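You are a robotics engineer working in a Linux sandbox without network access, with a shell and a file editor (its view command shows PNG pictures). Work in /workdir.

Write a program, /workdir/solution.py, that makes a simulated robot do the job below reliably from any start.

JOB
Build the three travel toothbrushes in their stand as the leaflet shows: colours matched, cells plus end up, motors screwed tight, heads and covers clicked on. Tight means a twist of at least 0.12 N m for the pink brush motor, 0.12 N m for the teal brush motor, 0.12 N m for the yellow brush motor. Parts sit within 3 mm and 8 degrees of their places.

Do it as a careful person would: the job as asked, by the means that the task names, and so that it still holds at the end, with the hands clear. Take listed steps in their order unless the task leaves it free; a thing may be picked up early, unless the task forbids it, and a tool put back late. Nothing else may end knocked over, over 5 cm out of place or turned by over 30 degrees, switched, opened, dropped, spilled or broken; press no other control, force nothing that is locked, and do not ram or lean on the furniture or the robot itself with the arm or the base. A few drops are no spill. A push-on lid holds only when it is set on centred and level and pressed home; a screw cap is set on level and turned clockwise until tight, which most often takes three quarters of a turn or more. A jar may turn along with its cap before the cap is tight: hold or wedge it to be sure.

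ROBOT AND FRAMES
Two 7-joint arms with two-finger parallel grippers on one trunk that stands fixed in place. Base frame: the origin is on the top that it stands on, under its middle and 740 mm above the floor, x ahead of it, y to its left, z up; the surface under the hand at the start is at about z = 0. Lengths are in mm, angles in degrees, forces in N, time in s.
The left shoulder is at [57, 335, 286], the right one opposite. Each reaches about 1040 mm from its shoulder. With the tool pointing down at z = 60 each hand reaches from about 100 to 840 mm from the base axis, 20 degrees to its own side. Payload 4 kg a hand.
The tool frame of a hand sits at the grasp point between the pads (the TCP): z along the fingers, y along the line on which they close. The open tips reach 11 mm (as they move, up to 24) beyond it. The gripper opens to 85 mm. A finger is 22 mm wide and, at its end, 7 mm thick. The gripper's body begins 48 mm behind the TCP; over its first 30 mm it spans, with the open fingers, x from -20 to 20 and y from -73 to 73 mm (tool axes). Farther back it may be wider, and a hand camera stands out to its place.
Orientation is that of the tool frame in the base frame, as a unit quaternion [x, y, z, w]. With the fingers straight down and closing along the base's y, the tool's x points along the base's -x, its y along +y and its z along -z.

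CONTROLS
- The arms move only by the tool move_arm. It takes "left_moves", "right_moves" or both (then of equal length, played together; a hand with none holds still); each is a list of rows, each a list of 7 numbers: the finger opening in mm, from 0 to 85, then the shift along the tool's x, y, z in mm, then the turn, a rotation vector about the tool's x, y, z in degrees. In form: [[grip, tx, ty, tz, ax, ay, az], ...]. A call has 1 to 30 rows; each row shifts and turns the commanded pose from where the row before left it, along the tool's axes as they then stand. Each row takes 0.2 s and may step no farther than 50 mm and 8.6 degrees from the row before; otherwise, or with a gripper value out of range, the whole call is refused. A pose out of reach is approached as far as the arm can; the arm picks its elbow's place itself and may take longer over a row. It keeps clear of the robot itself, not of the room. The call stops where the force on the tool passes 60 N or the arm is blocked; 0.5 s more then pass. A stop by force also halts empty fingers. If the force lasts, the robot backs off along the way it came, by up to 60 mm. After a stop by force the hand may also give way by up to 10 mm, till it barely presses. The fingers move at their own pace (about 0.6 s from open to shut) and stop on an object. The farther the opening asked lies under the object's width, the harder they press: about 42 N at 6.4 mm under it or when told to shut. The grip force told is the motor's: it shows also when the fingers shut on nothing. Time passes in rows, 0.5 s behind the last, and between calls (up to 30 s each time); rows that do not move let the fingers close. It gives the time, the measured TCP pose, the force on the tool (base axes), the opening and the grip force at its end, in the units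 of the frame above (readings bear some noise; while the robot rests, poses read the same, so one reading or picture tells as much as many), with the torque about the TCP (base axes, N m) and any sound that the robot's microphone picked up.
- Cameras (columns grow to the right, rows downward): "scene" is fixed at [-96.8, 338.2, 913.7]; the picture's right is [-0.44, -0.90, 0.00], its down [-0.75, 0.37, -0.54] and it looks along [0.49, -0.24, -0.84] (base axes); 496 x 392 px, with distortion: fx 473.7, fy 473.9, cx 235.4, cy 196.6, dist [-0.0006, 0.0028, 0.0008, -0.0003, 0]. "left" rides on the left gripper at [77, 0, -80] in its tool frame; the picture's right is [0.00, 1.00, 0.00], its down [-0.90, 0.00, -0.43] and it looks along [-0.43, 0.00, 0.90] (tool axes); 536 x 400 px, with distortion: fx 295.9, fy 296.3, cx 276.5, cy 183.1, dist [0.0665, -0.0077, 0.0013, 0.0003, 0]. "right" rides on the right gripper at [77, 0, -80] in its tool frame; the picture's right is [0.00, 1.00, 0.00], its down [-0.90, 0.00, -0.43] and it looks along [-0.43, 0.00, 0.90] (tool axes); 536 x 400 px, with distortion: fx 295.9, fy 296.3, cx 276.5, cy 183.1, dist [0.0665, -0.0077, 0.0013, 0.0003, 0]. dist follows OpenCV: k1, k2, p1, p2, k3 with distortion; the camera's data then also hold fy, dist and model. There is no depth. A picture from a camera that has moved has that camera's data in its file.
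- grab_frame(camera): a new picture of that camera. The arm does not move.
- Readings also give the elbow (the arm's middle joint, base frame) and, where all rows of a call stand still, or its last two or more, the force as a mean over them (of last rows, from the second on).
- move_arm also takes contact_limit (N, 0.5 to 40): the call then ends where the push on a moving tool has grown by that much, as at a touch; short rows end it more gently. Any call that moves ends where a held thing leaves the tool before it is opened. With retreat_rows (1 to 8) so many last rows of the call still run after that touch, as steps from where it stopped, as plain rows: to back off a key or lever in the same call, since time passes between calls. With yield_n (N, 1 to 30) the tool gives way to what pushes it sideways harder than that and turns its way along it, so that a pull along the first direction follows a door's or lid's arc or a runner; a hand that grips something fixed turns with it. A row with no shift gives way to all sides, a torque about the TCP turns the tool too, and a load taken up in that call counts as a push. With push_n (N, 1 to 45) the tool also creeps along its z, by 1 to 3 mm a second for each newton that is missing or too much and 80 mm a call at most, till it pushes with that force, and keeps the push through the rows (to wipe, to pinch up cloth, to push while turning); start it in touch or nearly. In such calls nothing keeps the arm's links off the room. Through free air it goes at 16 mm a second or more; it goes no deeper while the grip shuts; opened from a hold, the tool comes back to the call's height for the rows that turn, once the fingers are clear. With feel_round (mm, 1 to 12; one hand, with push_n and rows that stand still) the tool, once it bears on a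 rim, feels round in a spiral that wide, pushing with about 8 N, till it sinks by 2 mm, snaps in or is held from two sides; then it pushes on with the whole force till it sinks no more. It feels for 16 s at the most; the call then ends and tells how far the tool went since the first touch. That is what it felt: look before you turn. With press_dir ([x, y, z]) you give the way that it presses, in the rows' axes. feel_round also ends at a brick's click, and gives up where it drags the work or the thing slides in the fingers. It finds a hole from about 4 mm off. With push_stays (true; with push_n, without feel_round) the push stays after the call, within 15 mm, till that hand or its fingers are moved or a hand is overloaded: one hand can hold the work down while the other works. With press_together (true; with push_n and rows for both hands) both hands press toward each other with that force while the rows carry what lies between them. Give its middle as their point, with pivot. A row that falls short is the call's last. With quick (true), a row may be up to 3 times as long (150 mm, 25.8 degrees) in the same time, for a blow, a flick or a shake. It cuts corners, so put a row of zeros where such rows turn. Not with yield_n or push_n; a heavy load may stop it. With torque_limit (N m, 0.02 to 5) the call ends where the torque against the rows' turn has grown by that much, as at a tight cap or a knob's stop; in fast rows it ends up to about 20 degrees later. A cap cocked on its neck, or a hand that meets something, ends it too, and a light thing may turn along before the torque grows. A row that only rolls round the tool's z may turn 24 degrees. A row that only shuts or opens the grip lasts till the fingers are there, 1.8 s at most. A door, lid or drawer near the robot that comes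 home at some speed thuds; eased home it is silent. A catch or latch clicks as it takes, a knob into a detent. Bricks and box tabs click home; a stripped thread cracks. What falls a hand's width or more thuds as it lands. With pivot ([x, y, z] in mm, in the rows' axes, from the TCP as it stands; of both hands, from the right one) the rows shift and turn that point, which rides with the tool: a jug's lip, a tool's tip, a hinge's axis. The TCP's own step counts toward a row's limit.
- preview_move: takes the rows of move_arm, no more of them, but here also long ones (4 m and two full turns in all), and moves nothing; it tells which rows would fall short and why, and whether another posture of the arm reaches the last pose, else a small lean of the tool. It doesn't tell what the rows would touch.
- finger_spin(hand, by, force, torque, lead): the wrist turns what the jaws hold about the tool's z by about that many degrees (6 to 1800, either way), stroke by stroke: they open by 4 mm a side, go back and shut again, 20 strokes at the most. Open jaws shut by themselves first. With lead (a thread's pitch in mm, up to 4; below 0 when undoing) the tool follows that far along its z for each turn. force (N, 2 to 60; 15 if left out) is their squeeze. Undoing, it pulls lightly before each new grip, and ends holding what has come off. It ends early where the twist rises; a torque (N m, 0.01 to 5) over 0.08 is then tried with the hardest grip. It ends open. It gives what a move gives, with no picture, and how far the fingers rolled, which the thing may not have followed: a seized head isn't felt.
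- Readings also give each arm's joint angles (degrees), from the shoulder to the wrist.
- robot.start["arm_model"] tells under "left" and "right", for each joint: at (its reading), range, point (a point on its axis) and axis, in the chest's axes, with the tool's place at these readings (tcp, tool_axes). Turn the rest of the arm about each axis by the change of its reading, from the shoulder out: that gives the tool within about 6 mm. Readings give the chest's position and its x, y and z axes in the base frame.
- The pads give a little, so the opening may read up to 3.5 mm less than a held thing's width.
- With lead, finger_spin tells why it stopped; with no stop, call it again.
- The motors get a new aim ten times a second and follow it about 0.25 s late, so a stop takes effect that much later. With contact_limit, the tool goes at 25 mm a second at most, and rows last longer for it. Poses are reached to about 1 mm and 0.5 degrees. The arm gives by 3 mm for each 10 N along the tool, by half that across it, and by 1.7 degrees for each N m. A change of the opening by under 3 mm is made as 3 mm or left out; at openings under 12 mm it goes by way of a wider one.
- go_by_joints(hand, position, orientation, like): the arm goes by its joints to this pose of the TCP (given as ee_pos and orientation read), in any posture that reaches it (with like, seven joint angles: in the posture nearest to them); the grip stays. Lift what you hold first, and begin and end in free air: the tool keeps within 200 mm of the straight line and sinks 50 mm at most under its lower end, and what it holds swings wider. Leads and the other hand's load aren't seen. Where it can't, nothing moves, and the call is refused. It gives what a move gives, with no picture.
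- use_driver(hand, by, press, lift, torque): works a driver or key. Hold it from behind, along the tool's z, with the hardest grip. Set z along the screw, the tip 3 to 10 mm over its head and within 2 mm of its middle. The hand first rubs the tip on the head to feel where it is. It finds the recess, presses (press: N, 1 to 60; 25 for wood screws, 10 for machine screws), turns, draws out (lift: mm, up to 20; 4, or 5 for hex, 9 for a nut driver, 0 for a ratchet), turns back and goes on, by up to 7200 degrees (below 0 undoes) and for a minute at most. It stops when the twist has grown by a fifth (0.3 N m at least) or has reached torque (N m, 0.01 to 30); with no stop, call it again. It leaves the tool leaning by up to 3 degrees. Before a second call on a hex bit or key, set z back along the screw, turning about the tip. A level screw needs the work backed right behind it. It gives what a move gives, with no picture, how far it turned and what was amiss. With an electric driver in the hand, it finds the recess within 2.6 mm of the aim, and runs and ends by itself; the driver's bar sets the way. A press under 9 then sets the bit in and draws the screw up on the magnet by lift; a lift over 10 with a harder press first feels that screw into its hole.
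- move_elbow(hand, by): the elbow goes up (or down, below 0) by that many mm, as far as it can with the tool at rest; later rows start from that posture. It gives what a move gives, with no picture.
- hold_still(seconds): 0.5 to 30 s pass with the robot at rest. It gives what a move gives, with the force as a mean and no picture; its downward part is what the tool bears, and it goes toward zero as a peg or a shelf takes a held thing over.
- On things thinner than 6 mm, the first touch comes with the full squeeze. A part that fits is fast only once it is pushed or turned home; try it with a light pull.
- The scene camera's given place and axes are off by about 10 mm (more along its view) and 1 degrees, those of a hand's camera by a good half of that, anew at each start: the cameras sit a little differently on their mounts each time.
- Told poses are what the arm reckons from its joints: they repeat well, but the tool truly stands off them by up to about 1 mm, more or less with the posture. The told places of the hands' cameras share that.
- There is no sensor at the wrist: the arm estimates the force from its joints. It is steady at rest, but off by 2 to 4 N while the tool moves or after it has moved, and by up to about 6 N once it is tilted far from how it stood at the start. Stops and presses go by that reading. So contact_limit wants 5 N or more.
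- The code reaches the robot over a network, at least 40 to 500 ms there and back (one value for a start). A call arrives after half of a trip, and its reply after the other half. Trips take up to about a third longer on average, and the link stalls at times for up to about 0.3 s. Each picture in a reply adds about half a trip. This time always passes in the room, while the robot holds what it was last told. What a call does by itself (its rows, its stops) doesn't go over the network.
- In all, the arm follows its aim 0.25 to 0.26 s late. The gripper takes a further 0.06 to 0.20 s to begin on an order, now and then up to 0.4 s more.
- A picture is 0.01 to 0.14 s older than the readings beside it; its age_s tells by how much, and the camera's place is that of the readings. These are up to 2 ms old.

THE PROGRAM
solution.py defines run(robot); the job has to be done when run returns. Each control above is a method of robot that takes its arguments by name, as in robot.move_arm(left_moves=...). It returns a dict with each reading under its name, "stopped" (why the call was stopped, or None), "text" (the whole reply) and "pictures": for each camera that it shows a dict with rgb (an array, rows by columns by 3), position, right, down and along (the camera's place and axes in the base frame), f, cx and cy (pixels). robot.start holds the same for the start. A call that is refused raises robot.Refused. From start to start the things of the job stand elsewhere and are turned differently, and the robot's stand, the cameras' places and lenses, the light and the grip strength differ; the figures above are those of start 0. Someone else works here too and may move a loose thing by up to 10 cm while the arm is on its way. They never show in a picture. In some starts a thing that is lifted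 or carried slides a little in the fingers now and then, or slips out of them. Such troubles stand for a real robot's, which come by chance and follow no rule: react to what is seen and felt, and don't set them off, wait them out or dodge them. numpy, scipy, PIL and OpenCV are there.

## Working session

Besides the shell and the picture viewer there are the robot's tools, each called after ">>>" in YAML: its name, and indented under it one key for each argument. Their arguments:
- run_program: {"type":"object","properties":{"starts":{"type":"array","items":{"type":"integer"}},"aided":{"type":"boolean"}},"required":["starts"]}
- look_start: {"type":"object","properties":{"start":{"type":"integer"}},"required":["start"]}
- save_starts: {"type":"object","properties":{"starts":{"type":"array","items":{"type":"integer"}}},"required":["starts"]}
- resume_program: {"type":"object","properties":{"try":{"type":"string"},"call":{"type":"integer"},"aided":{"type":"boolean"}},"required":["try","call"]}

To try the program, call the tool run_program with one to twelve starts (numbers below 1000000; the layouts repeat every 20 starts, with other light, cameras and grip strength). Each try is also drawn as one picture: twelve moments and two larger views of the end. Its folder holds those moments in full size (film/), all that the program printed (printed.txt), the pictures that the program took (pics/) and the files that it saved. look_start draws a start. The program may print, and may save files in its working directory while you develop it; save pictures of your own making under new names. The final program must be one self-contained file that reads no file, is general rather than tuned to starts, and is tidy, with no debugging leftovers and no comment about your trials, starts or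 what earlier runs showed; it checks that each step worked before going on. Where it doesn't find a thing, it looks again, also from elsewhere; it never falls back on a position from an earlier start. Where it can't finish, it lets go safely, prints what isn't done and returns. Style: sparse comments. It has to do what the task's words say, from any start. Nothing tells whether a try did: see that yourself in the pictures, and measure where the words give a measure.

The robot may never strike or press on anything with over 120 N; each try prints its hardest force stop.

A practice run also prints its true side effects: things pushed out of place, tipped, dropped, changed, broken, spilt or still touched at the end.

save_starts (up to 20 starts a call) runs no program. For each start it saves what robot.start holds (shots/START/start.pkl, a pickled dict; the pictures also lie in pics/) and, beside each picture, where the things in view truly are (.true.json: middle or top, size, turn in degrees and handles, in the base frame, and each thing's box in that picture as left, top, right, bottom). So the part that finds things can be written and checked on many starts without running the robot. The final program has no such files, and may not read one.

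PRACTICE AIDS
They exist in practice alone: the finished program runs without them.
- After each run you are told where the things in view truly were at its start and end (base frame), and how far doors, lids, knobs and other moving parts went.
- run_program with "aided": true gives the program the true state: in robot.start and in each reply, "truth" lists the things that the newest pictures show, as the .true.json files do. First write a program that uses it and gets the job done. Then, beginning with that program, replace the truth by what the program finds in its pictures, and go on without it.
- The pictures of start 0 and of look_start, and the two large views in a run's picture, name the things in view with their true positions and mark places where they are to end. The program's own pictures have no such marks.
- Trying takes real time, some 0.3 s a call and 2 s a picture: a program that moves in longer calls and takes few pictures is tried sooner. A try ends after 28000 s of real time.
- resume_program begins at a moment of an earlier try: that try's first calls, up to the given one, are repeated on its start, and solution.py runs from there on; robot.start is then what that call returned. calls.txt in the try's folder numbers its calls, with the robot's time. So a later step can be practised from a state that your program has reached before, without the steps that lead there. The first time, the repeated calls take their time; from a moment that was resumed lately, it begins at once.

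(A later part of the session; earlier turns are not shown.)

```bash
cd /workdir; cat src/g_arm.py src/h_job.py dev/hooks.py dev/build.sh
```

```text
# ---------------------------------------------------------------- the room and the arms in it

class Room:
    """All that is known to stand around the robot. Until it has been looked at, a low ceiling of things is assumed."""

    def __init__(self):
        self.fixtures = mast()
        self.walls = []
        self.headroom = 310.0
        self.stand = None
        self.boards, self.loose, self.arms = [], [], []
        self.brushes = {colour: [] for colour in COLOURS}

    def floor(self, points):
        z = np.zeros(len(points))
        for board in self.boards:
            z[board.under(points)] = Board.top
        z[self.stand.under(points)] = DECK
        return z

    def parts(self):
        return self.loose + [part for brush in self.brushes.values() for part in brush]

    def tall(self, arm, skip=()):
        """Spheres round what may stand in the way of an arm or its view: all but the stand and the boards."""
        return np.vstack([self.fixtures] + [other.spheres() for other in self.arms if other is not arm]
                         + [part.spheres() for part in self.parts() if part not in skip])

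    def spheres(self, arm, skip=()):
        pegs = [rod(at(peg, 8), at(peg, 15), 10.5) for board in self.boards for peg in board.pegs
                if all(norm((peg - part.base)[:2]) > 12 for part in skip)]
        flat = [thing.spheres() for thing in self.boards + [self.stand] if thing]
        return np.vstack([self.tall(arm, skip), arm.column] + pegs + flat)


class Arm:
    """One arm: its readings, the pose that it was last told, and ways to move it safely."""

    def __init__(self, robot, side, room, readings):
        self.robot, self.side, self.room, self.readings = robot, side, room, readings
        self.chain = Chain(robot.start, side)
        self.column = rod(at(self.chain.shoulder, 0), self.chain.shoulder, LINK)
        self.mount = np.zeros(6)
        self.load = None
        self.grip = min(85.0, self.width)
        self.aim = self.p, self.R

    p = property(lambda self: np.array(self.readings[self.side + "_ee_pos"]))
    R = property(lambda self: Rotation.from_quat(self.readings[self.side + "_orientation"]).as_matrix())
    q = property(lambda self: np.array(self.readings[self.side + "_joint angles"]))
    width = property(lambda self: self.readings[self.side + "_grip_width"])
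    force = property(lambda self: np.array(self.readings[self.side + "_contact_force"]))
    moment = property(lambda self: np.array(self.readings[self.side + "_moment"]))

    def spheres(self):
        hand = self.p + np.array([(0, 0, 0), (0, 30, -60), (0, -30, -60), (50, 0, -90), (45, 0, -140)]) @ self.R.T
        return np.vstack([self.column, balls(link_points(self.chain, self.q[None]), LINK), balls(hand, 58.0)])

    def note(self, reply, may_stop=False):
        self.readings.update(reply)
        if reply["stopped"]:
            self.aim = self.p, self.R
        if self.load is not None and "left the tool" in reply["text"]:
            self.load = None
            raise Trouble("the part slipped out of the fingers")
        if reply["stopped"] and not may_stop:
            raise Trouble(f"the {self.side} arm was stopped: {reply['stopped']}")
        return bool(reply["stopped"])

    # ---- short moves

    def play(self, steps, **limits):
        """Runs steps (shift, turn) in the tool's axes; tells whether one of the limits ended them."""
        for k in range(0, len(steps), 30):
            rows = [[float(self.grip)] + [float(v) for v in step] for step in steps[k:k + 30]]
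            reply = self.robot.move_arm(**{self.side + "_moves": rows}, **limits)
            for row in rows:
                p, R = self.aim
                self.aim = p + R @ row[1:4], R @ Rotation.from_rotvec(row[4:], degrees=True).as_matrix()
            if self.note(reply, may_stop=bool(limits)):
                return True
        return False

    def slide(self, p, R=None, step=25.0, rest=2, **limits):
        p0, R0 = self.aim
        swing = Rotation.from_matrix(R0.T @ (R0 if R is None else R)).as_rotvec(degrees=True)
        n = int(max(norm(p - p0) / step, norm(swing) / 7)) + 1
        steps = [np.r_[(p - p0) @ R0 @ turn(swing, norm(swing) * k / n), swing] / n for k in range(n)]
        return self.play(steps + [np.zeros(6)] * rest, **limits)

    def jaws(self, width):
        self.grip = width
        self.play([np.zeros(6)])

    def rise(self):
        """Straight up, until the hand and its load are above the things near it."""
        heights = np.arange(0, 250, 10.0)
        p, R = self.aim
        gap, low = self.hand_gaps(p + np.outer(heights, UP), np.tile(R, (len(heights), 1, 1)))
        free = np.minimum(gap, low - self.room.headroom)
        if free[0] < 6:
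            self.slide(p + heights[np.minimum(free, 12).argmax()] * UP, step=18, rest=0)

    # ---- clearances and postures

    def hand_gaps(self, p, R, width=None, load=None, skip=(), most=40.0):
        return hand_gaps(p, R, self.width if width is None else width, load or self.load,
                         self.room.spheres(self, skip), self.room.walls, most)

    def link_gaps(self, q):
        points = link_points(self.chain, q)
        spheres = self.room.tall(self)
        spheres = spheres[spheres[:, 2] + spheres[:, 3] > points[..., 2].min() - LINK - 40]
        gaps = [(cdist(points[:, k], spheres[:, :3]) - spheres[:, 3]).min(1) - 8 for k in range(points.shape[1])]
        gaps += [offset - (points @ normal).max(1) for normal, offset in self.room.walls]
        return np.min(gaps + [points[..., 2].min(1) - 30], 0) - LINK

    def lifted(self, q, height):
        """The postures that these become when the tool goes straight up, and whether it can."""
        _, _, p, R = self.chain.forward(q)
        for share in np.linspace(0, 1, int(np.max(height) / 50) + 2)[1:]:
            q, good = self.chain.follow(q, p + np.outer(share * height, UP), R, rounds=2)
        return q, good & (self.chain.slack(q) > 3) & (q[:, 5] > 8)

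    def options(self, p, R, cost, near, hover=0.0, least=0.0, pull=0.006, **hand):
        """Safe postures for these poses, best first, as (cost, posture, pose's number).

        The postures are those at hover above the poses, from where the hand can come straight down.
        """
        hover = np.broadcast_to(hover, len(p))
        gap, live = np.full(len(p), 14.0), np.arange(len(p))
        for share in (0, 0.15, 0.35, 0.65, 1) if hover.any() else (0,):
            here, low = self.hand_gaps(p[live] + np.outer(share * hover[live], UP), R[live], most=14.0, **hand)
            gap[live] = np.minimum(gap[live], here)
            live = live[(gap[live] > 0) & (low > least)]
            if not len(live):
                return []
        q, k = self.chain.postures(p[live], R[live], np.arange(-75, 76, 15.0))
        good = (self.chain.slack(q) > 5) & (q[:, 5] > 12)
        q, k = q[good], live[k[good]]
        if not len(q):
            return []
        tight = np.minimum(q - self.chain.low, self.chain.high - q)
        cost = (cost[k] + 3 * (1 - gap[k] / 14) ** 2 + pull * norm(q - near) + (ramp(tight, 20, 0) ** 2).sum(1)
                + ramp(q[:, 5], 35, 10) + ramp(q[:, 1], 5, -25) + (q[:, 2] / 90) ** 2)
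        found = []
        for chunk in np.array_split(np.argsort(cost), len(q) // 250 + 1):
            above, good = self.lifted(q[chunk], hover[k[chunk]])
            links = np.minimum(self.link_gaps(q[chunk]), self.link_gaps(above))
            total = cost[chunk] + ramp(links, 20, 0)
            found += [(total[n], above[n], k[chunk[n]]) for n in np.nonzero(good & (links > 0))[0]]
            if len(found) > 200:
                break
        return sorted(found, key=lambda option: option[0])

    # ---- long moves

    def route(self, goal):
        """Postures to go by, straight in the joints, that keep the arm and its load clear."""
        def gaps(q):
            gap, low = self.hand_gaps(*self.chain.forward(q)[2:], most=30.0)
            return np.min([gap, low - self.room.headroom, self.link_gaps(q) + 15], 0)

        start, legs = self.q, {}
        need = min(4.0, *gaps(np.array([start, goal]))) - 1.5

        def cost(stops):
            total = 0.0
            for a, b in zip(stops, stops[1:]):
                key = a.tobytes() + b.tobytes()
                if key not in legs:
                    gap = gaps(np.linspace(a, b, int(norm(b - a) / 2.5) + 2))
                    legs[key] = np.inf if gap.min() < need else 15 + norm(b - a) + 25 * (ramp(gap, 30, 0) ** 2).sum()
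                total += legs[key]
                if total == np.inf:
                    break
            return total

        def raised(q):
            above, good = self.lifted(np.tile(q, (3, 1)), np.array([50.0, 130.0, 260.0]))
            return [[]] + [[a] for a in above[good]]

        ways = [[start, goal]]
        if cost(ways[0]) > 45 + norm(goal - start):
            ends = list(itertools.product(raised(start), raised(goal)))
            ways = [[start] + a + b + [goal] for a, b in ends]
            rng = np.random.default_rng(0)
            while min(map(cost, ways)) == np.inf and len(ways) < 150:
                a, b = ends[rng.integers(len(ends))]
                via = (start + goal) / 2 + rng.uniform() * (PARKED - (start + goal) / 2) * [1, 1, 1, 1, 1, 1, 0]
                ways.append([start] + a + [np.clip(via + rng.normal(0, 12, 7), self.chain.low + 8, self.chain.high - 8)] + b + [goal])
        best = min(ways, key=cost)
        if cost(best) == np.inf:
            raise Trouble(f"the {self.side} arm finds no clear way")
        return best[1:]

    def leg(self, q, splits=3):
        _, _, path, tools = self.chain.forward(np.linspace(self.q, q, 16))
        stray = norm(path - np.linspace(path[0], path[-1], 16)).max()
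        if not splits or (stray < 140 and path[:, 2].min() > min(path[0, 2], path[-1, 2]) - 30):
            try:
                reply = self.robot.go_by_joints(hand=self.side, position=path[-1].tolist(), like=q.tolist(),
                                                orientation=Rotation.from_matrix(tools[-1]).as_quat().tolist())
                self.aim = path[-1], tools[-1]
                self.note(reply)
                return
            except self.robot.Refused as refusal:
                if not splits:
                    raise Trouble(f"the {self.side} arm can't go there: {refusal}")
        self.leg((self.q + q) / 2, splits - 1)
        self.leg(q, splits - 1)

    def travel(self, goal):
        if abs(self.q - goal).max() > 0.5:
            self.rise()
            for q in self.route(goal):
                self.leg(q)

    def park(self):
        if abs(self.q - PARKED).max() > 12:
            self.travel(PARKED)

    # ---- looking

    def look(self, skip=(), at_load=False):
        """A picture, with what hides the parts in skip (or the load) marked in it."""
        view = View(self.robot.grab_frame(camera=self.side)["pictures"][self.side], self.mount)
        view.arm = self
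        view.hulls = list(self.p + finger_corners(self.width) @ self.R.T)
        if self.load is not None and not at_load:
            held = self.load.moved(self.p, self.R)
            view.hulls += [np.vstack([circle(held.base, held.axis, h, max(r0, r1) + 1, 12)[0] for h in (h0, h1)])
                           for h0, r0, h1, r1, _ in held.shape.cones]
        view.robot = np.vstack([self.column] + [arm.spheres() for arm in self.room.arms if arm is not self])
        return view.block(np.zeros((0, 4)) if at_load else self.room.tall(self, skip), view.hulls)

    def viewpoints(self, target, skip, near, ranges=(175, 240), slant=28.0, size=16.0):
        """Safe postures from which a point is in clear view, best first, with the line of sight of each."""
        rays = unit([(-0.25, 0, 1), (-0.25, 0.42, 1), (-0.25, -0.42, 1)])
        if self.load is not None:
            held = self.load.spheres()
            clear = (norm(np.cross(held[:, None, :3] - CAMERA, rays)) - held[:, 3:]).min(0)
            rays = rays[clear >= min(size, clear.max()) - 1]
        else:
            rays = rays[:1]
        frames = np.array([hand_frame(yaw, lean) for yaw in range(0, 360, 15) for lean in (-15, 0, 15, 30, 45)])
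        f, r, d = lattice(range(len(frames)), range(len(rays)), ranges).astype(int).T
        R = frames[f]
        sight = np.einsum("nkl,nl->nk", R, rays[r])
        eye = target - d[:, None] * sight
        tall = self.room.tall(self, skip)
        tall = tall[norm(tall[:, :3] - target) < max(ranges) + 60]
        offset = tall[:, :3] - target
        along = np.clip(-sight @ offset.T, 0, d[:, None])
        miss = np.sqrt(np.maximum((offset ** 2).sum(1) + along * (along + 2 * sight @ offset.T), 0)) - tall[:, 3]
        cost = (4 * ramp(miss.min(1, initial=99), size, -4) + ((np.degrees(np.arccos(-sight[:, 2])) - slant) / 22) ** 2
                + (d - ranges[0]) / 90)
        found = self.options(eye - R @ CAMERA, R, cost, near, least=self.room.headroom + 8)
        return [(c, q, sight[k]) for c, q, k in found]

    def inspect(self, target, skip, near=None, **how):
        """Two pictures of a point from different sides, the last from close to the posture near."""
        found = self.viewpoints(target, skip, self.q if near is None else near, **how)
        if not found:
            raise Trouble(f"the {self.side} hand gets no view of the place")
        _, q, sight = found[0]
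        other = min(found, key=lambda o: o[0] + 0.004 * norm(o[1] - q) + 5 * ramp(angle(o[2], sight), 42, 10))[1]
        views = []
        for goal in (q, other) if near is None else (other, q):
            self.travel(goal)
            self.play([np.zeros(6)] * 2)
            views.append(self.look(skip))
        return views


# ---------------------------------------------------------------- the job

# Places and headings from which the left hand surveys the table; the right hand takes their mirror images.
LOOKOUTS = ((580, 130, 0), (580, 190, -90), (430, 130, 180), (200, 200, 180), (230, 220, -90), (330, 250, 90),
            (300, 150, 0))


class Job:
    def __init__(self, robot):
        self.room, readings = Room(), dict(robot.start)
        self.arms = self.room.arms = [Arm(robot, side, self.room, readings) for side in ("left", "right")]
        self.surveys = 0
        body = np.vstack([arm.spheres() for arm in self.arms])
        for normal, least in (((0, 1, 0), 400), ((0, -1, 0), 400), ((1, 0, 0), 720)):
            self.room.walls.append((np.array(normal, float), max(least, (body[:, :3] @ normal + body[:, 3]).max())))

    def use(self, arm):
        for other in self.arms:
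            if other is not arm:
                other.park()
        self.arm = arm
        return arm

    def survey(self):
        """Pictures of the whole table from both hands; each survey looks from other places."""
        rng, views = np.random.default_rng(self.surveys), []
        for arm in sorted(self.arms, key=lambda a: a is not self.arm):
            self.use(arm).jaws(85)
            sign = np.sign(arm.chain.shoulder[1])
            left = list(np.array(LOOKOUTS) + bool(self.surveys) * rng.uniform(-1, 1, (len(LOOKOUTS), 3)) * (70, 70, 35))
            while left:
                poses = [(n, (x, sign * y, 400 + up), hand_frame(sign * yaw + off, lean), abs(off) / 20 + up / 60 + abs(lean) / 15)
                         for n, (x, y, yaw) in enumerate(left) for off in (-20, 0, 20) for up in (0, 50) for lean in (0, 15)]
                numbers, p, R, cost = map(np.array, zip(*poses))
                found = arm.options(p, R, cost, arm.q, least=self.room.headroom, pull=0.02)
                if not found:
                    break
                left.pop(numbers[found[0][2]])
                arm.travel(found[0][1])
                arm.play([np.zeros(6)] * 2)
                views.append(arm.look())
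        self.surveys += 1
        return views

    def mask(self, views, *spheres):
        for view in views:
            view.remount(view.arm.mount).block(np.vstack((view.robot,) + spheres), view.hulls, margin=8)

    def furnish(self, views):
        """Finds the leaflet, the wall behind it and the clutter."""
        room = self.room
        self.mask(views, mast())
        leaflet = find_leaflet(views)
        if leaflet is None:
            raise Trouble("the leaflet isn't to be seen")
        sheet = slab(leaflet - 9 * unit(np.cross(leaflet[1] - leaflet[0], leaflet[2] - leaflet[0])) * np.sign(np.cross(leaflet[1] - leaflet[0], leaflet[2] - leaflet[0])[2]), 12.0)
        self.mask(views, mast(), sheet)
        room.fixtures = np.vstack([mast(), sheet, find_clutter(views)])
        back = heading(90.0 * round(bearing(leaflet[2] - leaflet[0]) / 90))
        room.walls = [(back, max((leaflet @ back).max() + 30, 400))]
        room.leaflet = leaflet  # dev

    def calibrate(self, arm, views):
        """Looks at the stand from all round to learn how the hand's camera sits."""
        room, taken, close = self.room, [], []
        self.use(arm)
        for ranges, slant in (((170, 220), 12), ((250,), 45)) * 3:
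            found = arm.viewpoints(room.stand.middle, (), arm.q, ranges, slant, size=40)
            if found:
                frames = arm.chain.forward(np.array([q for _, q, _ in found]))[3]
                alike = sum(np.maximum(frames[:, :, 1] @ y, 0) ** 2 for y in taken + [np.zeros(3)])
                k = np.argmin([c for c, _, _ in found] + 4 * alike)
                taken.append(frames[k, :, 1])
                arm.travel(found[k][1])
                arm.play([np.zeros(6)] * 2)
                close.append(arm.look())
        self.close += close  # dev
        mount, stand, misfit = calibrate([v for v in views if v.arm is arm] + close, room.stand, arm.mount)
        note(arm.side, 'mount', r1(mount, 2), r1(stand.middle, 2), r1(stand.yaw), round(misfit, 2))  # dev
        arm.mount, room.stand = mount, stand

    def prepare(self):
        room = self.room
        self.close = []  # dev
        for arm in self.arms:
            arm.slide(at(arm.p, 400), rest=0)
        views = self.views = self.survey()
        self.mask(views, mast())
        score, room.stand = max((find_stand([view], (380, 0), 380) for view in views), key=lambda found: found[0])
        for arm in self.arms:
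            arm.mount, stand, misfit = calibrate([v for v in views if v.arm is arm], room.stand, arm.mount)
            note(arm.side, 'coarse', r1(arm.mount, 2), r1(stand.middle, 2), round(misfit, 2))  # dev
        self.furnish(views)
        note('leaflet', r1(room.leaflet, 0), room.walls)  # dev
        room.headroom = 100.0
        for arm in self.arms[::-1]:
            self.calibrate(arm, views)


import pickle, time, traceback
def r1(v, k=1): return np.round(np.asarray(v, float), k).tolist()
STATE = {}
def note(*a): print(f"[{STATE.get('t', 0):.0f}|{time.process_time():.0f}]", *a)
class Spy:
    def __init__(s, robot): s.r = robot; s.start = robot.start; s.Refused = robot.Refused; s.n = 0; s.pics = []; STATE['spy'] = s; s.last = robot.start; s.truth = {}
    def __getattr__(s, name):
        def call(**kw):
            try: o = getattr(s.r, name)(**kw)
            except s.Refused as e: note('REFUSED', name, e); raise
            s.n += 1
            if name == 'grab_frame':
                p = dict(o['pictures'][kw['camera']], side=kw['camera'], truth=o.get('truth'), n=s.n,
                         read={k: v for k, v in s.last.items() if k not in ('text', 'truth', 'pictures', 'arm_model')})
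                s.pics.append(p)
            else:
                s.last = o; STATE['t'] = o['t']
                extra = [x[:150] for x in o['text'].split('\n') if not x.startswith(('left_', 'right_', 'chest', 't:', 'left joints', 'right joints', 'stops so', 'hardest'))]
                if extra: note('call', s.n, name, extra)
            return o
        return call
#!/bin/bash
cd /workdir; cat src/[a-h]*.py dev/hooks.py - > solution.py
```

View /workdir/start0/pics/000_scene.png

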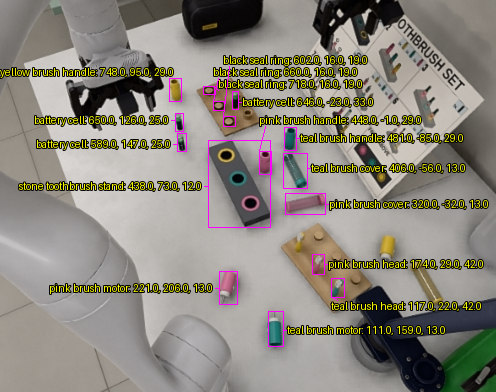

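```bash
cd /workdir; cat dev/common.py dev/data.py dev/t_find.py dev/sheet.py; tail -20 solution.py; ls runs runs/021_start0 runs/021_start0/film; ls view | head -50; cat runs/021_start0/printed.txt; cat shots/0/pics/*scene*.true.json | head -c 3000
```

```text
import pickle,time,json,glob,sys,os
sys.path.insert(0,'/workdir/dev')
for f in sorted(glob.glob('/workdir/src/*.py')): exec(compile(open(f).read(),f,'exec'))
from sheet import sheet
def start(s): return pickle.load(open(f'/workdir/shots/{s}/start.pkl','rb'))
def r1(v,k=1): return np.round(np.asarray(v,float),k).tolist()
def pic(f):
    d=json.load(open(f[:-4]+'.json')); d['rgb']=cv2.imread(f)[:,:,::-1].copy(); return d
def truth(s):
    seen={}
    for c in ['scene','left','right']:
        for t in json.load(open(f'/workdir/shots/{s}/pics/000_{c}.true.json'))['things']: seen[(t['name'],tuple(t['centre']))]=t
    return list(seen.values())
exec(open('/workdir/dev/common.py').read())
def survey(s,run='020'):
    S=pickle.load(open(glob.glob(f'/workdir/runs/{run}_start{s}/shots.pkl')[0],'rb')); V=[]
    T={}
    for p in S:
        v=View(p); v.side=p['side']; r=p['read']; v.p=np.array(r[v.side+'_ee_pos']); v.Rt=Rotation.from_quat(r[v.side+'_orientation']).as_matrix()
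        v.hulls=v.p+box_corners(hand_boxes(85)[:3])@v.Rt.T
        v.block(np.zeros((0,4)),v.hulls,15); V.append(v)
        for t in p['truth']: T[(t['name'],tuple(t['centre']))]=t
    return V,list(T.values())
exec(open('dev/data.py').read())
WANT=[(k,c) for k in ('handle','motor','head','cover') for c in COLOURS]+[('cell',None),('ring',None)]*3
def compare(found,T,cands=()):
    for p in found:
        c=p.base+p.axis*p.shape.length/2
        ts=[t for t in T if p.kind in t['name'] and (not p.colour or p.colour in t['name'])]
        t=min(ts,key=lambda t:norm(c-t['centre'])) if ts else None
        s=''
        if t: s=f"err {r1(c-t['centre'])}"+(f" yaw {round((bearing(p.axis)-t['yaw']+180)%360-180)}" if t['tilt']>45 else f" tilt {round(angle(p.axis,UP))}")
        print(f"   {p.name:14}{r1(c,0)} {p.match:.2f} {p.like:.2f} {s}")
    print('   rest',[(p.name,r1(p.middle,0),round(p.match,2),round(p.like,2)) for p in sorted(cands,key=lambda p:-p.score) if p not in found][:6])
if __name__=='__main__':
 for s in (0,1,5):
    V,T=survey(s); t=time.time()
    sc,st=max((find_stand([v],(350,0),400) for v in V[2:4]+V[9:11]),key=lambda b:b[0])
    for side in ('left','right'):
        vs=[v for v in V if v.side==side]
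        m,s2,e=calibrate(vs,st,np.zeros(6)); [v.remount(m) for v in vs]; print(s,side,r1(m,2),round(e,2))
    L=find_leaflet(V); big=np.vstack([slab(L,12.),mast()]+[rod((60,y,0),(60,y,330),48.) for y in (330,-330)])
    [v.block(big,v.hulls,8) for v in V]
    C=find_clutter(V); [v.block(np.vstack([big,C]),v.hulls,8) for v in V]
    B=find_boards(V); print([(r1(b.middle),round(bearing(b.R[:,0]))) for b in B],len(C),round(time.time()-t,1))
    def floor(g):
        z=np.zeros(len(g))
        for b in B: z[b.under(g)]=8
        z[(abs((g-s2.middle)@turn(UP,s2.yaw))[:,:2]<(108,30)).all(1)]=24
        return z
    t=time.time(); found,cands=find_parts(V,WANT,floor,(400,0),600); print(len(found),round(time.time()-t,1))
    compare(found,T+truth(s),cands)
import sys,cv2,glob,numpy as np
def sheet(ims,cols,out,scale=1.):
    ims=[cv2.resize(i,None,fx=scale,fy=scale,interpolation=cv2.INTER_CUBIC) if scale!=1 else i for i in ims]
    h=max(i.shape[0] for i in ims); w=max(i.shape[1] for i in ims)
    ims=[cv2.copyMakeBorder(i,0,h-i.shape[0],0,w-i.shape[1],cv2.BORDER_CONSTANT) for i in ims]
    while len(ims)%cols: ims.append(np.zeros_like(ims[0]))
    cv2.imwrite(out,np.vstack([np.hstack(ims[i:i+cols]) for i in range(0,len(ims),cols)]))
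if __name__=='__main__':
    run=sys.argv[1]; a,b=int(sys.argv[2]),int(sys.argv[3]); cols=int(sys.argv[4]); sc=float(sys.argv[5])
    crop=[int(v) for v in sys.argv[6:10]]
    fs=[f for f in sorted(glob.glob(f'runs/{run}*/pics/*.png')) if a<=int(f.split('/')[-1].split('_')[0])<=b]
    ims=[]
    for f in fs:
        i=cv2.imread(f)
        if crop and 'scene' not in f: i=i[crop[1]:crop[3],crop[0]:crop[2]]
        i=cv2.resize(i,None,fx=sc,fy=sc,interpolation=cv2.INTER_CUBIC if sc>=1 else cv2.INTER_AREA)
        cv2.putText(i,f.split('/')[-1][:-4],(3,15),0,.5,(0,0,255),1); ims.append(i)
    print(len(ims)); sheet(ims,cols,'view/a.png')
        def call(**kw):
            try: o = getattr(s.r, name)(**kw)
            except s.Refused as e: note('REFUSED', name, e); raise
            s.n += 1
            if name == 'grab_frame':
                p = dict(o['pictures'][kw['camera']], side=kw['camera'], truth=o.get('truth'), n=s.n,
                         read={k: v for k, v in s.last.items() if k not in ('text', 'truth', 'pictures', 'arm_model')})
                s.pics.append(p)
            else:
                s.last = o; STATE['t'] = o['t']
                extra = [x[:150] for x in o['text'].split('\n') if not x.startswith(('left_', 'right_', 'chest', 't:', 'left joints', 'right joints', 'stops so', 'hardest'))]
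                if extra: note('call', s.n, name, extra)
            return o
        return call
def run(robot):
    spy=Spy(robot); job=Job(spy)
    try: job.prepare()
    except Exception: traceback.print_exc()
    note('calls',spy.n,'pics',len(spy.pics))
    pickle.dump(spy.pics,open('shots.pkl','wb'))
runs:
002_start1
003_start0
004_start0
005_start0
006_start0
007_start0
008_start0
009_start0
010_start0
011_start0
012_start0
013_start0
014_start0
015_start0
016_start0
017_start0
018_start0
019_start0
020_start0
020_start1
020_start5
020_start7
021_start0
021_start3

runs/021_start0:
calls.txt
film
film.png
pics
printed.txt
shots.pkl
solution.py

runs/021_start0/film:
00_0s.png
01_14s.png
02_35s.png
03_53s.png
04_69s.png
05_80s.png
06_103s.png
07_116s.png
08_134s.png
09_151s.png
10_178s.png
11_190s.png
a.png
b.png
m0.png
m1.png
m2.png
m3.png
m4.png
[96|4] left coarse [-0.49, -0.58, -0.0, -2.12, -2.08, -1.08] [438.22, 74.05, 23.99] 1.05
[96|4] right coarse [-0.04, -0.36, 0.24, -5.58, 0.43, -0.32] [437.41, 72.5, 24.0] 0.62
[96|5] leaflet [[246.0, -173.0, 0.0], [695.0, -206.0, 0.0], [234.0, -335.0, 283.0], [683.0, -368.0, 283.0]] [(array([ 6.123234e-17, -1.000000e+00, -0.000000e+00]), 400)]
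[135|7] right mount [-0.07, -0.32, 0.31, -6.24, 0.32, -0.77] [437.66, 72.29, 24.46] 176.3 0.49
[189|9] left mount [-0.85, -0.62, -0.05, -1.59, -4.99, -1.48] [438.35, 73.79, 24.48] 176.5 0.83
[189|9] calls 85 pics 26
{"time_s": 0.0, "things": [{"name": "stone toothbrush stand", "centre": [438.0, 73.0, 12.0], "size": [216.0, 60.0, 24.0], "yaw": -4.0, "tilt": 0, "foot_top_z": [0.0, 24.0], "box": [208, 140, 270, 227]}, {"name": "pink brush handle", "centre": [448.0, -1.0, 29.0], "size": [25.0, 25.0, 58.0], "yaw": -146.0, "tilt": 0, "foot_top_z": [0.0, 58.0], "box": [259, 151, 271, 174]}, {"name": "battery cell", "centre": [650.0, 126.0, 25.0], "size": [14.0, 14.0, 50.0], "yaw": -49.0, "tilt": 0, "foot_top_z": [0.0, 50.0], "box": [175, 113, 183, 131]}, {"name": "black seal ring", "centre": [718.0, 16.0, 19.0], "size": [27.0, 27.0, 4.0], "yaw": 180.0, "tilt": 0, "foot_top_z": [17.0, 21.0], "box": [203, 86, 214, 94]}, {"name": "teal brush handle", "centre": [481.0, -85.0, 29.0], "size": [25.0, 25.0, 58.0], "yaw": 86.0, "tilt": 0, "foot_top_z": [0.0, 58.0], "box": [284, 127, 296, 150]}, {"name": "battery cell", "centre": [646.0, -23.0, 33.0], "size": [14.0, 14.0, 50.0], "yaw": 38.0, "tilt": 0, "foot_top_z": [8.0, 58.0], "box": [232, 91, 238, 109]}, {"name": "black seal ring", "centre": [660.0, 16.0, 19.0], "size": [27.0, 27.0, 4.0], "yaw": 180.0, "tilt": 0, "foot_top_z": [17.0, 21.0], "box": [213, 101, 224, 110]}, {"name": "yellow brush handle", "centre": [748.0, 95.0, 29.0], "size": [25.0, 25.0, 58.0], "yaw": 164.0, "tilt": 0, "foot_top_z": [0.0, 58.0], "box": [169, 78, 181, 101]}, {"name": "battery cell", "centre": [589.0, 147.0, 25.0], "size": [14.0, 14.0, 50.0], "yaw": -99.0, "tilt": 0, "foot_top_z": [0.0, 50.0], "box": [177, 133, 186, 151]}, {"name": "black seal ring", "centre":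 [602.0, 16.0, 19.0], "size": [27.0, 27.0, 4.0], "yaw": 180.0, "tilt": 0, "foot_top_z": [17.0, 21.0], "box": [223, 116, 235, 126]}, {"name": "pink brush motor", "centre": [221.0, 206.0, 13.0], "size": [26.0, 26.0, 63.0], "yaw": 139.0, "tilt": 90, "foot_top_z": [0.0, 26.0], "box": [219, 271, 237, 304]}, {"name": "pink brush head", "centre": [174.0, 29.0, 42.0], "size": [12.0, 13.0, 68.0], "yaw": -173.0, "tilt": 0, "foot_top_z": [8.0, 76.0], "box": [312, 254, 324, 274]}, {"name": "pink brush cover", "centre": [320.0, -32.0, 13.0], "size": [26.0, 26.0, 84.0], "yaw": 78.0, "tilt": 90, "foot_top_z": [0.0, 26.0], "box": [285, 193, 325, 214]}, {"name": "teal brush motor", "centre": [111.0, 159.0, 13.0], "size": [26.0, 26.0, 63.0], "yaw": -26.0, "tilt": 90, "foot_top_z": [0.0, 26.0], "box": [268, 311, 283, 346]}, {"name": "teal brush head", "centre": [117.0, 22.0, 42.0], "size": [12.0, 13.0, 68.0], "yaw": -173.0, "tilt": 0, "foot_top_z": [8.0, 76.0], "box": [331, 278, 344, 297]}, {"name": "teal brush cover", "centre": [406.0, -56.0, 13.0], "size": [26.0, 26.0, 84.0], "yaw": -7.0, "tilt": 90, "foot_top_z": [0.0, 26.0], "box": [283, 153, 307, 188]}]}
```

```bash
cd /workdir; for r in 012 013 014 015 016 017 018 019; do echo "== $r"; sed -n '/^def run/,$p' runs/${r}_start0/solution.py | cut -c1-220 | head -40; done | head -190
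```

```text
== 012
def run(robot):
    A=Arm(robot,'left'); A.grip=0.
    hh=np.array([368.6,77.2,4]); yaws(A)
    A.jaws(36); A.cp,A.cR=A.p,A.R; A.go(at(A.p,140))
    for lim in (0.02,0.05,0.1,0.15):
        A.gbj(at(hh,140),hand_frame(140),like=[25,30,-20,110,20,45,-10])
        for k in range(2):
            A.play([[36,0,0,0,0,0,0]]*2+[[36,0,0,0,0,0,4]]*12,'air %g'%lim,torque_limit=lim); print('   tool',bearing(-A.R[:,0]))
    for push,lim in ((14,0.05),(14,0.1),(22,0.1),(22,0.15),(22,0.2),(30,0.2),(30,0.3)):
        A.gbj(at(hh,140),hand_frame(140),like=[25,30,-20,110,20,45,-10]); A.go(at(hh,117),extra=2); A.jaws(0); yaws(A)
        A.play([[0,0,0,0,0,0,0]]*6+[[0,0,0,0,0,0,4]]*24,'turn %g %g'%(push,lim),push_n=push,torque_limit=lim); yaws(A)
        A.play([[0,0,0,-push*.3,0,0,0]],'ease'); A.jaws(36);  A.cp,A.cR=A.p,A.R; A.go(at(A.p,140))
== 013
def run(robot):
    A=Arm(robot,'left'); A.grip=0.; B=Arm(robot,'right')
    print('arm_model' in robot.start)
    if 'arm_model' not in robot.start: robot.start['arm_model']=pickle.load(open('/workdir/shots/0/start.pkl','rb'))['arm_model']
    hh=np.array([368.6,77.2,4]); yaws(A)
    A.jaws(36); A.cp,A.cR=A.p,A.R; A.go(at(A.p,140))
    A.gbj(at(hh,140),hand_frame(140),like=[25,30,-20,110,20,45,-10]); A.go(at(hh,100),extra=2); A.jaws(0)
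    A.go(at(hh,200),step=20); P=np.array([450,150,426.]); A.gbj(P,hand_frame(140)); yaws(A)
    G=at(P,426-96+20); R=hand_frame(90,-0.0); R=np.column_stack([UP,[1,0,0],[0,1,0]])
    B.gbj(G-[0,70,0],R,like=best(robot,'right',G-[0,70,0],R,np.array(B.last['right_joint angles'])))
    B.go(G-[0,8,0],step=15,extra=2); B.look(); B.jaws(0); A.still(); print(rel(A))
    A.play([[0,0,0,0,0,0,4]]*11,'slack'); print(rel(A))
    for cycle in range(3):
        for way,n in ((1,16+3*cycle),(-1,16+3*cycle)):
            for k in range(n):
                o=robot.move_arm(right_moves=[[0,0,0,0,2.0*way,0,0]],pivot=[0,0,8])
                print(cycle,way,k,rel(A),'Lz',o['left_moment'][2],'Rz',o['right_moment'][2],'LF',o['left_contact_force'],[x for x in o['text'].split('\n') if 'sound' in x or 'stopp' in x])
== 014
def run(robot):
    A=Arm(robot,'left'); shots=[]
    A.go(at(A.p,190),grip=85)
    hh=np.array([368.6,77.2,4]); vs=[]
    for y in (-94,-184):
        jump(A,at(hh,150),hand_frame(y)); A.still(None); vs.append(A.look())
    A.tell('pink')
    f=Fit(vs,'motor','pink',at(hh,52),UP,(3,3,2,3,3,0),pivot=20); print('motor',r1(f.base,2),r1(f.axis,3),f.match,r1(f.error,2)); top=f.base+63*f.axis; print('top',r1(top,2))
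    A.go(at(hh,190)); hd=np.array([174,29,8.]); v2=[]
    for y in (-150,-83):
        jump(A,at(hd,130),hand_frame(y)); A.go(at(hd,105),extra=2); v2.append(A.look()); A.go(at(hd,130))
    f=Fit(v2,'head','pink',hd,UP,(5,5,.01,0,0,0)); print('head',r1(f.base,2),f.match); hd=f.base
    A.go(at(hd,110),grip=22); A.go(at(hd,37),step=15,extra=2); v2.append(A.look()); A.jaws(0); v2.append(A.look())
    for k in range(5): A.go(at(hd,39+3*k))
    A.go(at(hd,190),step=25); v2.append(A.look()); A.tell('pink brush head')
    jump(A,at(top,170),hand_frame(-94)); A.go(at(top,115+29+6),step=10,extra=2); v2.append(A.look()); A.tell('pink')
    pickle.dump([v.pic for v in vs+v2],open('shots.pkl','wb'))
    A.go(at(top,115+29-16),step=2,contact_limit=6); A.look(); A.tell('pink')
    for push in (8,14,20,26):
        A.play([[0,0,0,0,0,0,0]]*6,'push %g'%push,push_n=push); A.look(); A.tell('pink brush head')
== 015
def run(robot):
    A=Arm(robot,'left'); A.grip=0.; vs=[]
    A.play([[0,0,0,-7,0,0,0]],'ease'); A.jaws(24); A.cp,A.cR=A.p,A.R; A.go(at(A.p,215),step=15); A.jaws(60)
    hh=np.array([368.6,77.2,4]); vs.append(A.look()); A.tell('pink')
    c=np.array([320,-32,12.8]); ax=heading(78)
    for y in (-102,-170):
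        jump(A,at(c,215),hand_frame(y)); A.go(at(c,80),extra=2); vs.append(A.look()); A.go(at(c,215))
    # closed end is toward +y
    f=Fit(vs[1:],'cover','pink',c-42*ax,ax,(5,5,.01,0,0,5),pivot=42); print(r1(f.base,2),bearing(f.axis),f.match)
    c=f.base+42*f.axis; ax=f.axis
    pickle.dump([v.pic for v in vs],open('shots.pkl','wb'))
== 016
def run(robot):
    A=Arm(robot,'left'); vs=[]
    hh=np.array([368.6,77.2,4])
    c=np.array([327,-96,12.8]); ax=heading(80)
    for y in (-150,-100):
        jump(A,at(c,215),hand_frame(y)); A.go(at(c,90),extra=2); vs.append(A.look())
        if y==-150: A.go(at(c,215))
    f=Fit(vs,'cover','pink',c-42*ax,ax,(5,5,.01,0,0,5),pivot=42); print(r1(f.base,2),bearing(f.axis),f.match)
    c=f.base+42*f.axis; ax=f.axis
    A.go(at(c,60),hand_frame(bearing(ax)+180),grip=42); A.go(at(c,27),step=12,extra=2); vs.append(A.look()); A.jaws(22.5); vs.append(A.look()); A.go(at(c,230))
    c=np.array([330,230,12.8]); jump(A,at(c,150),hand_frame(-90)); A.go(at(c,28),step=25,extra=2); A.jaws(42); A.go(at(c,120),extra=2); vs.append(A.look()); A.tell('pink brush cover')
    ax=heading(90); f=Fit(vs[-1:],'cover','pink',c-42*ax,ax,(5,5,.01,0,0,5),pivot=42); print(r1(f.base,2),bearing(f.axis),f.match)
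    ax=f.axis; g=f.base+62*ax; R=hand_frame(bearing(ax),-45); P=g-13*R[:,2]+3*UP
    jump(A,P-80*R[:,2]+40*UP,R); A.go(P-60*R[:,2],extra=2); vs.append(A.look()); A.go(P,step=12,extra=2); vs.append(A.look()); A.jaws(22.5); vs.append(A.look())
    inb,ina=R.T@(f.base-A.p),R.T@ax
    A.go(at(P,200),extra=2); vs.append(A.look())
    R2=hand_frame(-94,45); print('axis',R2@ina)
    jump(A,at(hh,215)-R2@inb,R2); A.go(at(hh,178)-R2@inb,step=12,extra=2); vs.append(A.look()); A.tell('pink')
    A.go(at(hh,140)-R2@inb,step=4,contact_limit=6,extra=2); vs.append(A.look()); A.tell('pink')
    A.go(at(hh,88)-R2@inb,step=4,contact_limit=6,extra=2); vs.append(A.look()); A.tell('pink')
    A.jaws(42); vs.append(A.look()); A.tell('pink'); A.go(A.p-60*R2[:,2],step=20); A.go(at(A.p,260))
    jump(A,at(hh,240),hand_frame(-94)); A.jaws(0); vs.append(A.look()); A.go(at(hh,195),step=3,contact_limit=6); A.tell('pink')
    for push in (10,16,22,28,34):
        o=A.play([[0,0,0,0,0,0,0]]*6,'push %g'%push,push_n=push); vs.append(A.look()); A.tell('pink brush cover')
        if 'heard' in o['text']: break
    A.go(at(A.p,260),step=15); A.jaws(85); vs.append(A.look()); A.tell('pink')
    pickle.dump([v.pic for v in vs],open('shots.pkl','wb'))
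== 017
def run(robot):
    A=Arm(robot,'left'); vs=[]; A.grip=22.5
    hh=np.array([368.3,75.8,4])
    ax=heading(90.07); g=np.array([330.02,191.41,12.8]); R=hand_frame(90.07,-45)
    inb,ina=R.T@(g-[329.7,262.2,25.2]),R.T@ax
    for y,l in ((90,-20),(120,0),(180,0),(-130,0),(-94,20)):
        jump(A,np.array([350,180,290.]),hand_frame(y,l))
    R2=hand_frame(-94,45)
    jump(A,at(hh,215)-R2@inb,R2); A.go(at(hh,178)-R2@inb,step=12,extra=2); vs.append(A.look()); A.tell('pink')
    A.go(at(hh,140)-R2@inb,step=4,contact_limit=6,extra=2); vs.append(A.look()); A.tell('pink')
    A.go(at(hh,88)-R2@inb,step=4,contact_limit=6,extra=2); vs.append(A.look()); A.tell('pink')
    A.jaws(42); vs.append(A.look()); A.tell('pink'); A.go(A.p-60*R2[:,2],step=20); A.go(at(A.p,260))
    jump(A,at(hh,250),hand_frame(-94)); A.jaws(0); vs.append(A.look()); A.go(at(hh,195),step=3,contact_limit=6); A.tell('pink')
    for push in (10,16,22,28,34):
        o=A.play([[0,0,0,0,0,0,0]]*6,'push %g'%push,push_n=push); vs.append(A.look()); A.tell('pink brush cover')
        if 'heard' in o['text']: break
    A.go(at(A.p,260),step=15); A.jaws(85); vs.append(A.look()); A.tell('pink')
    pickle.dump([v.pic for v in vs],open('shots.pkl','wb'))
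== 018
def run(robot):
    A=Arm(robot,'left'); vs=[]; A.grip=22.5
    print(A.last['left_joint angles'],A.last['right_joint angles'],A.last['right_ee_pos'])
    ch=Chain(robot.start,'left'); print(ch.low,ch.high)
    for y,l in ((90,-20),(120,0),(180,0),(-130,0),(-94,20)):
        p,R=np.array([350,180,290.]),hand_frame(y,l); q0=np.array(A.last['left_joint angles'])
        q,_=ch.postures(p[None],R[None],np.arange(-90,91,15.))
        pts=ch.forward(q)[0]; cost=0.3*norm(q-q0)+3*np.maximum(0,25-ch.slack(q))-0.5*pts[:,3,2]
        for k in np.argsort(cost)[:12]:
            path=ch.forward(np.linspace(q0,q[k],30))[2]
            print(y,l,r1(q[k],0),'lowest',r1(path[:,2].min()),'off',r1(norm(path-np.linspace(path[0],path[-1],30)).max()))
            try: A.gbj(p,R,like=[float(v) for v in q[k]]); break
            except robot.Refused as e: print('  ',e)
== 019
def run(robot):
    A=Arm(robot,'left'); vs=[]; A.grip=22.5
    hh=np.array([368.3,75.5,4])
    ax=heading(90.07); g=np.array([330.02,191.41,12.8]); R=hand_frame(90.07,-45)
    inb,ina=R.T@(g-[329.7,262.2,25.2]),R.T@ax
    R2=hand_frame(-94,45)
    jump(A,at(hh,215)-R2@inb,R2); A.go(at(hh,178)-R2@inb,step=12,extra=2); vs.append(A.look()); A.tell('pink')
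    A.go(at(hh,140)-R2@inb,step=4,contact_limit=6,extra=2); vs.append(A.look()); A.tell('pink')
    A.go(at(hh,88)-R2@inb,step=4,contact_limit=6,extra=2); vs.append(A.look()); A.tell('pink')
    A.jaws(42); vs.append(A.look()); A.tell('pink'); A.go(A.p-60*R2[:,2],step=20); A.go(at(A.p,260))
    jump(A,at(hh,250),hand_frame(-94)); A.jaws(0); vs.append(A.look()); A.go(at(hh,195),step=3,contact_limit=6); A.tell('pink')
    for push in (10,16,22,28,34):
        o=A.play([[0,0,0,0,0,0,0]]*6,'push %g'%push,push_n=push); vs.append(A.look()); A.tell('pink brush cover')
        if 'heard' in o['text']: break
    A.go(at(A.p,260),step=15); A.jaws(85); vs.append(A.look()); A.tell('pink')
    pickle.dump([v.pic for v in vs],open('shots.pkl','wb'))
```

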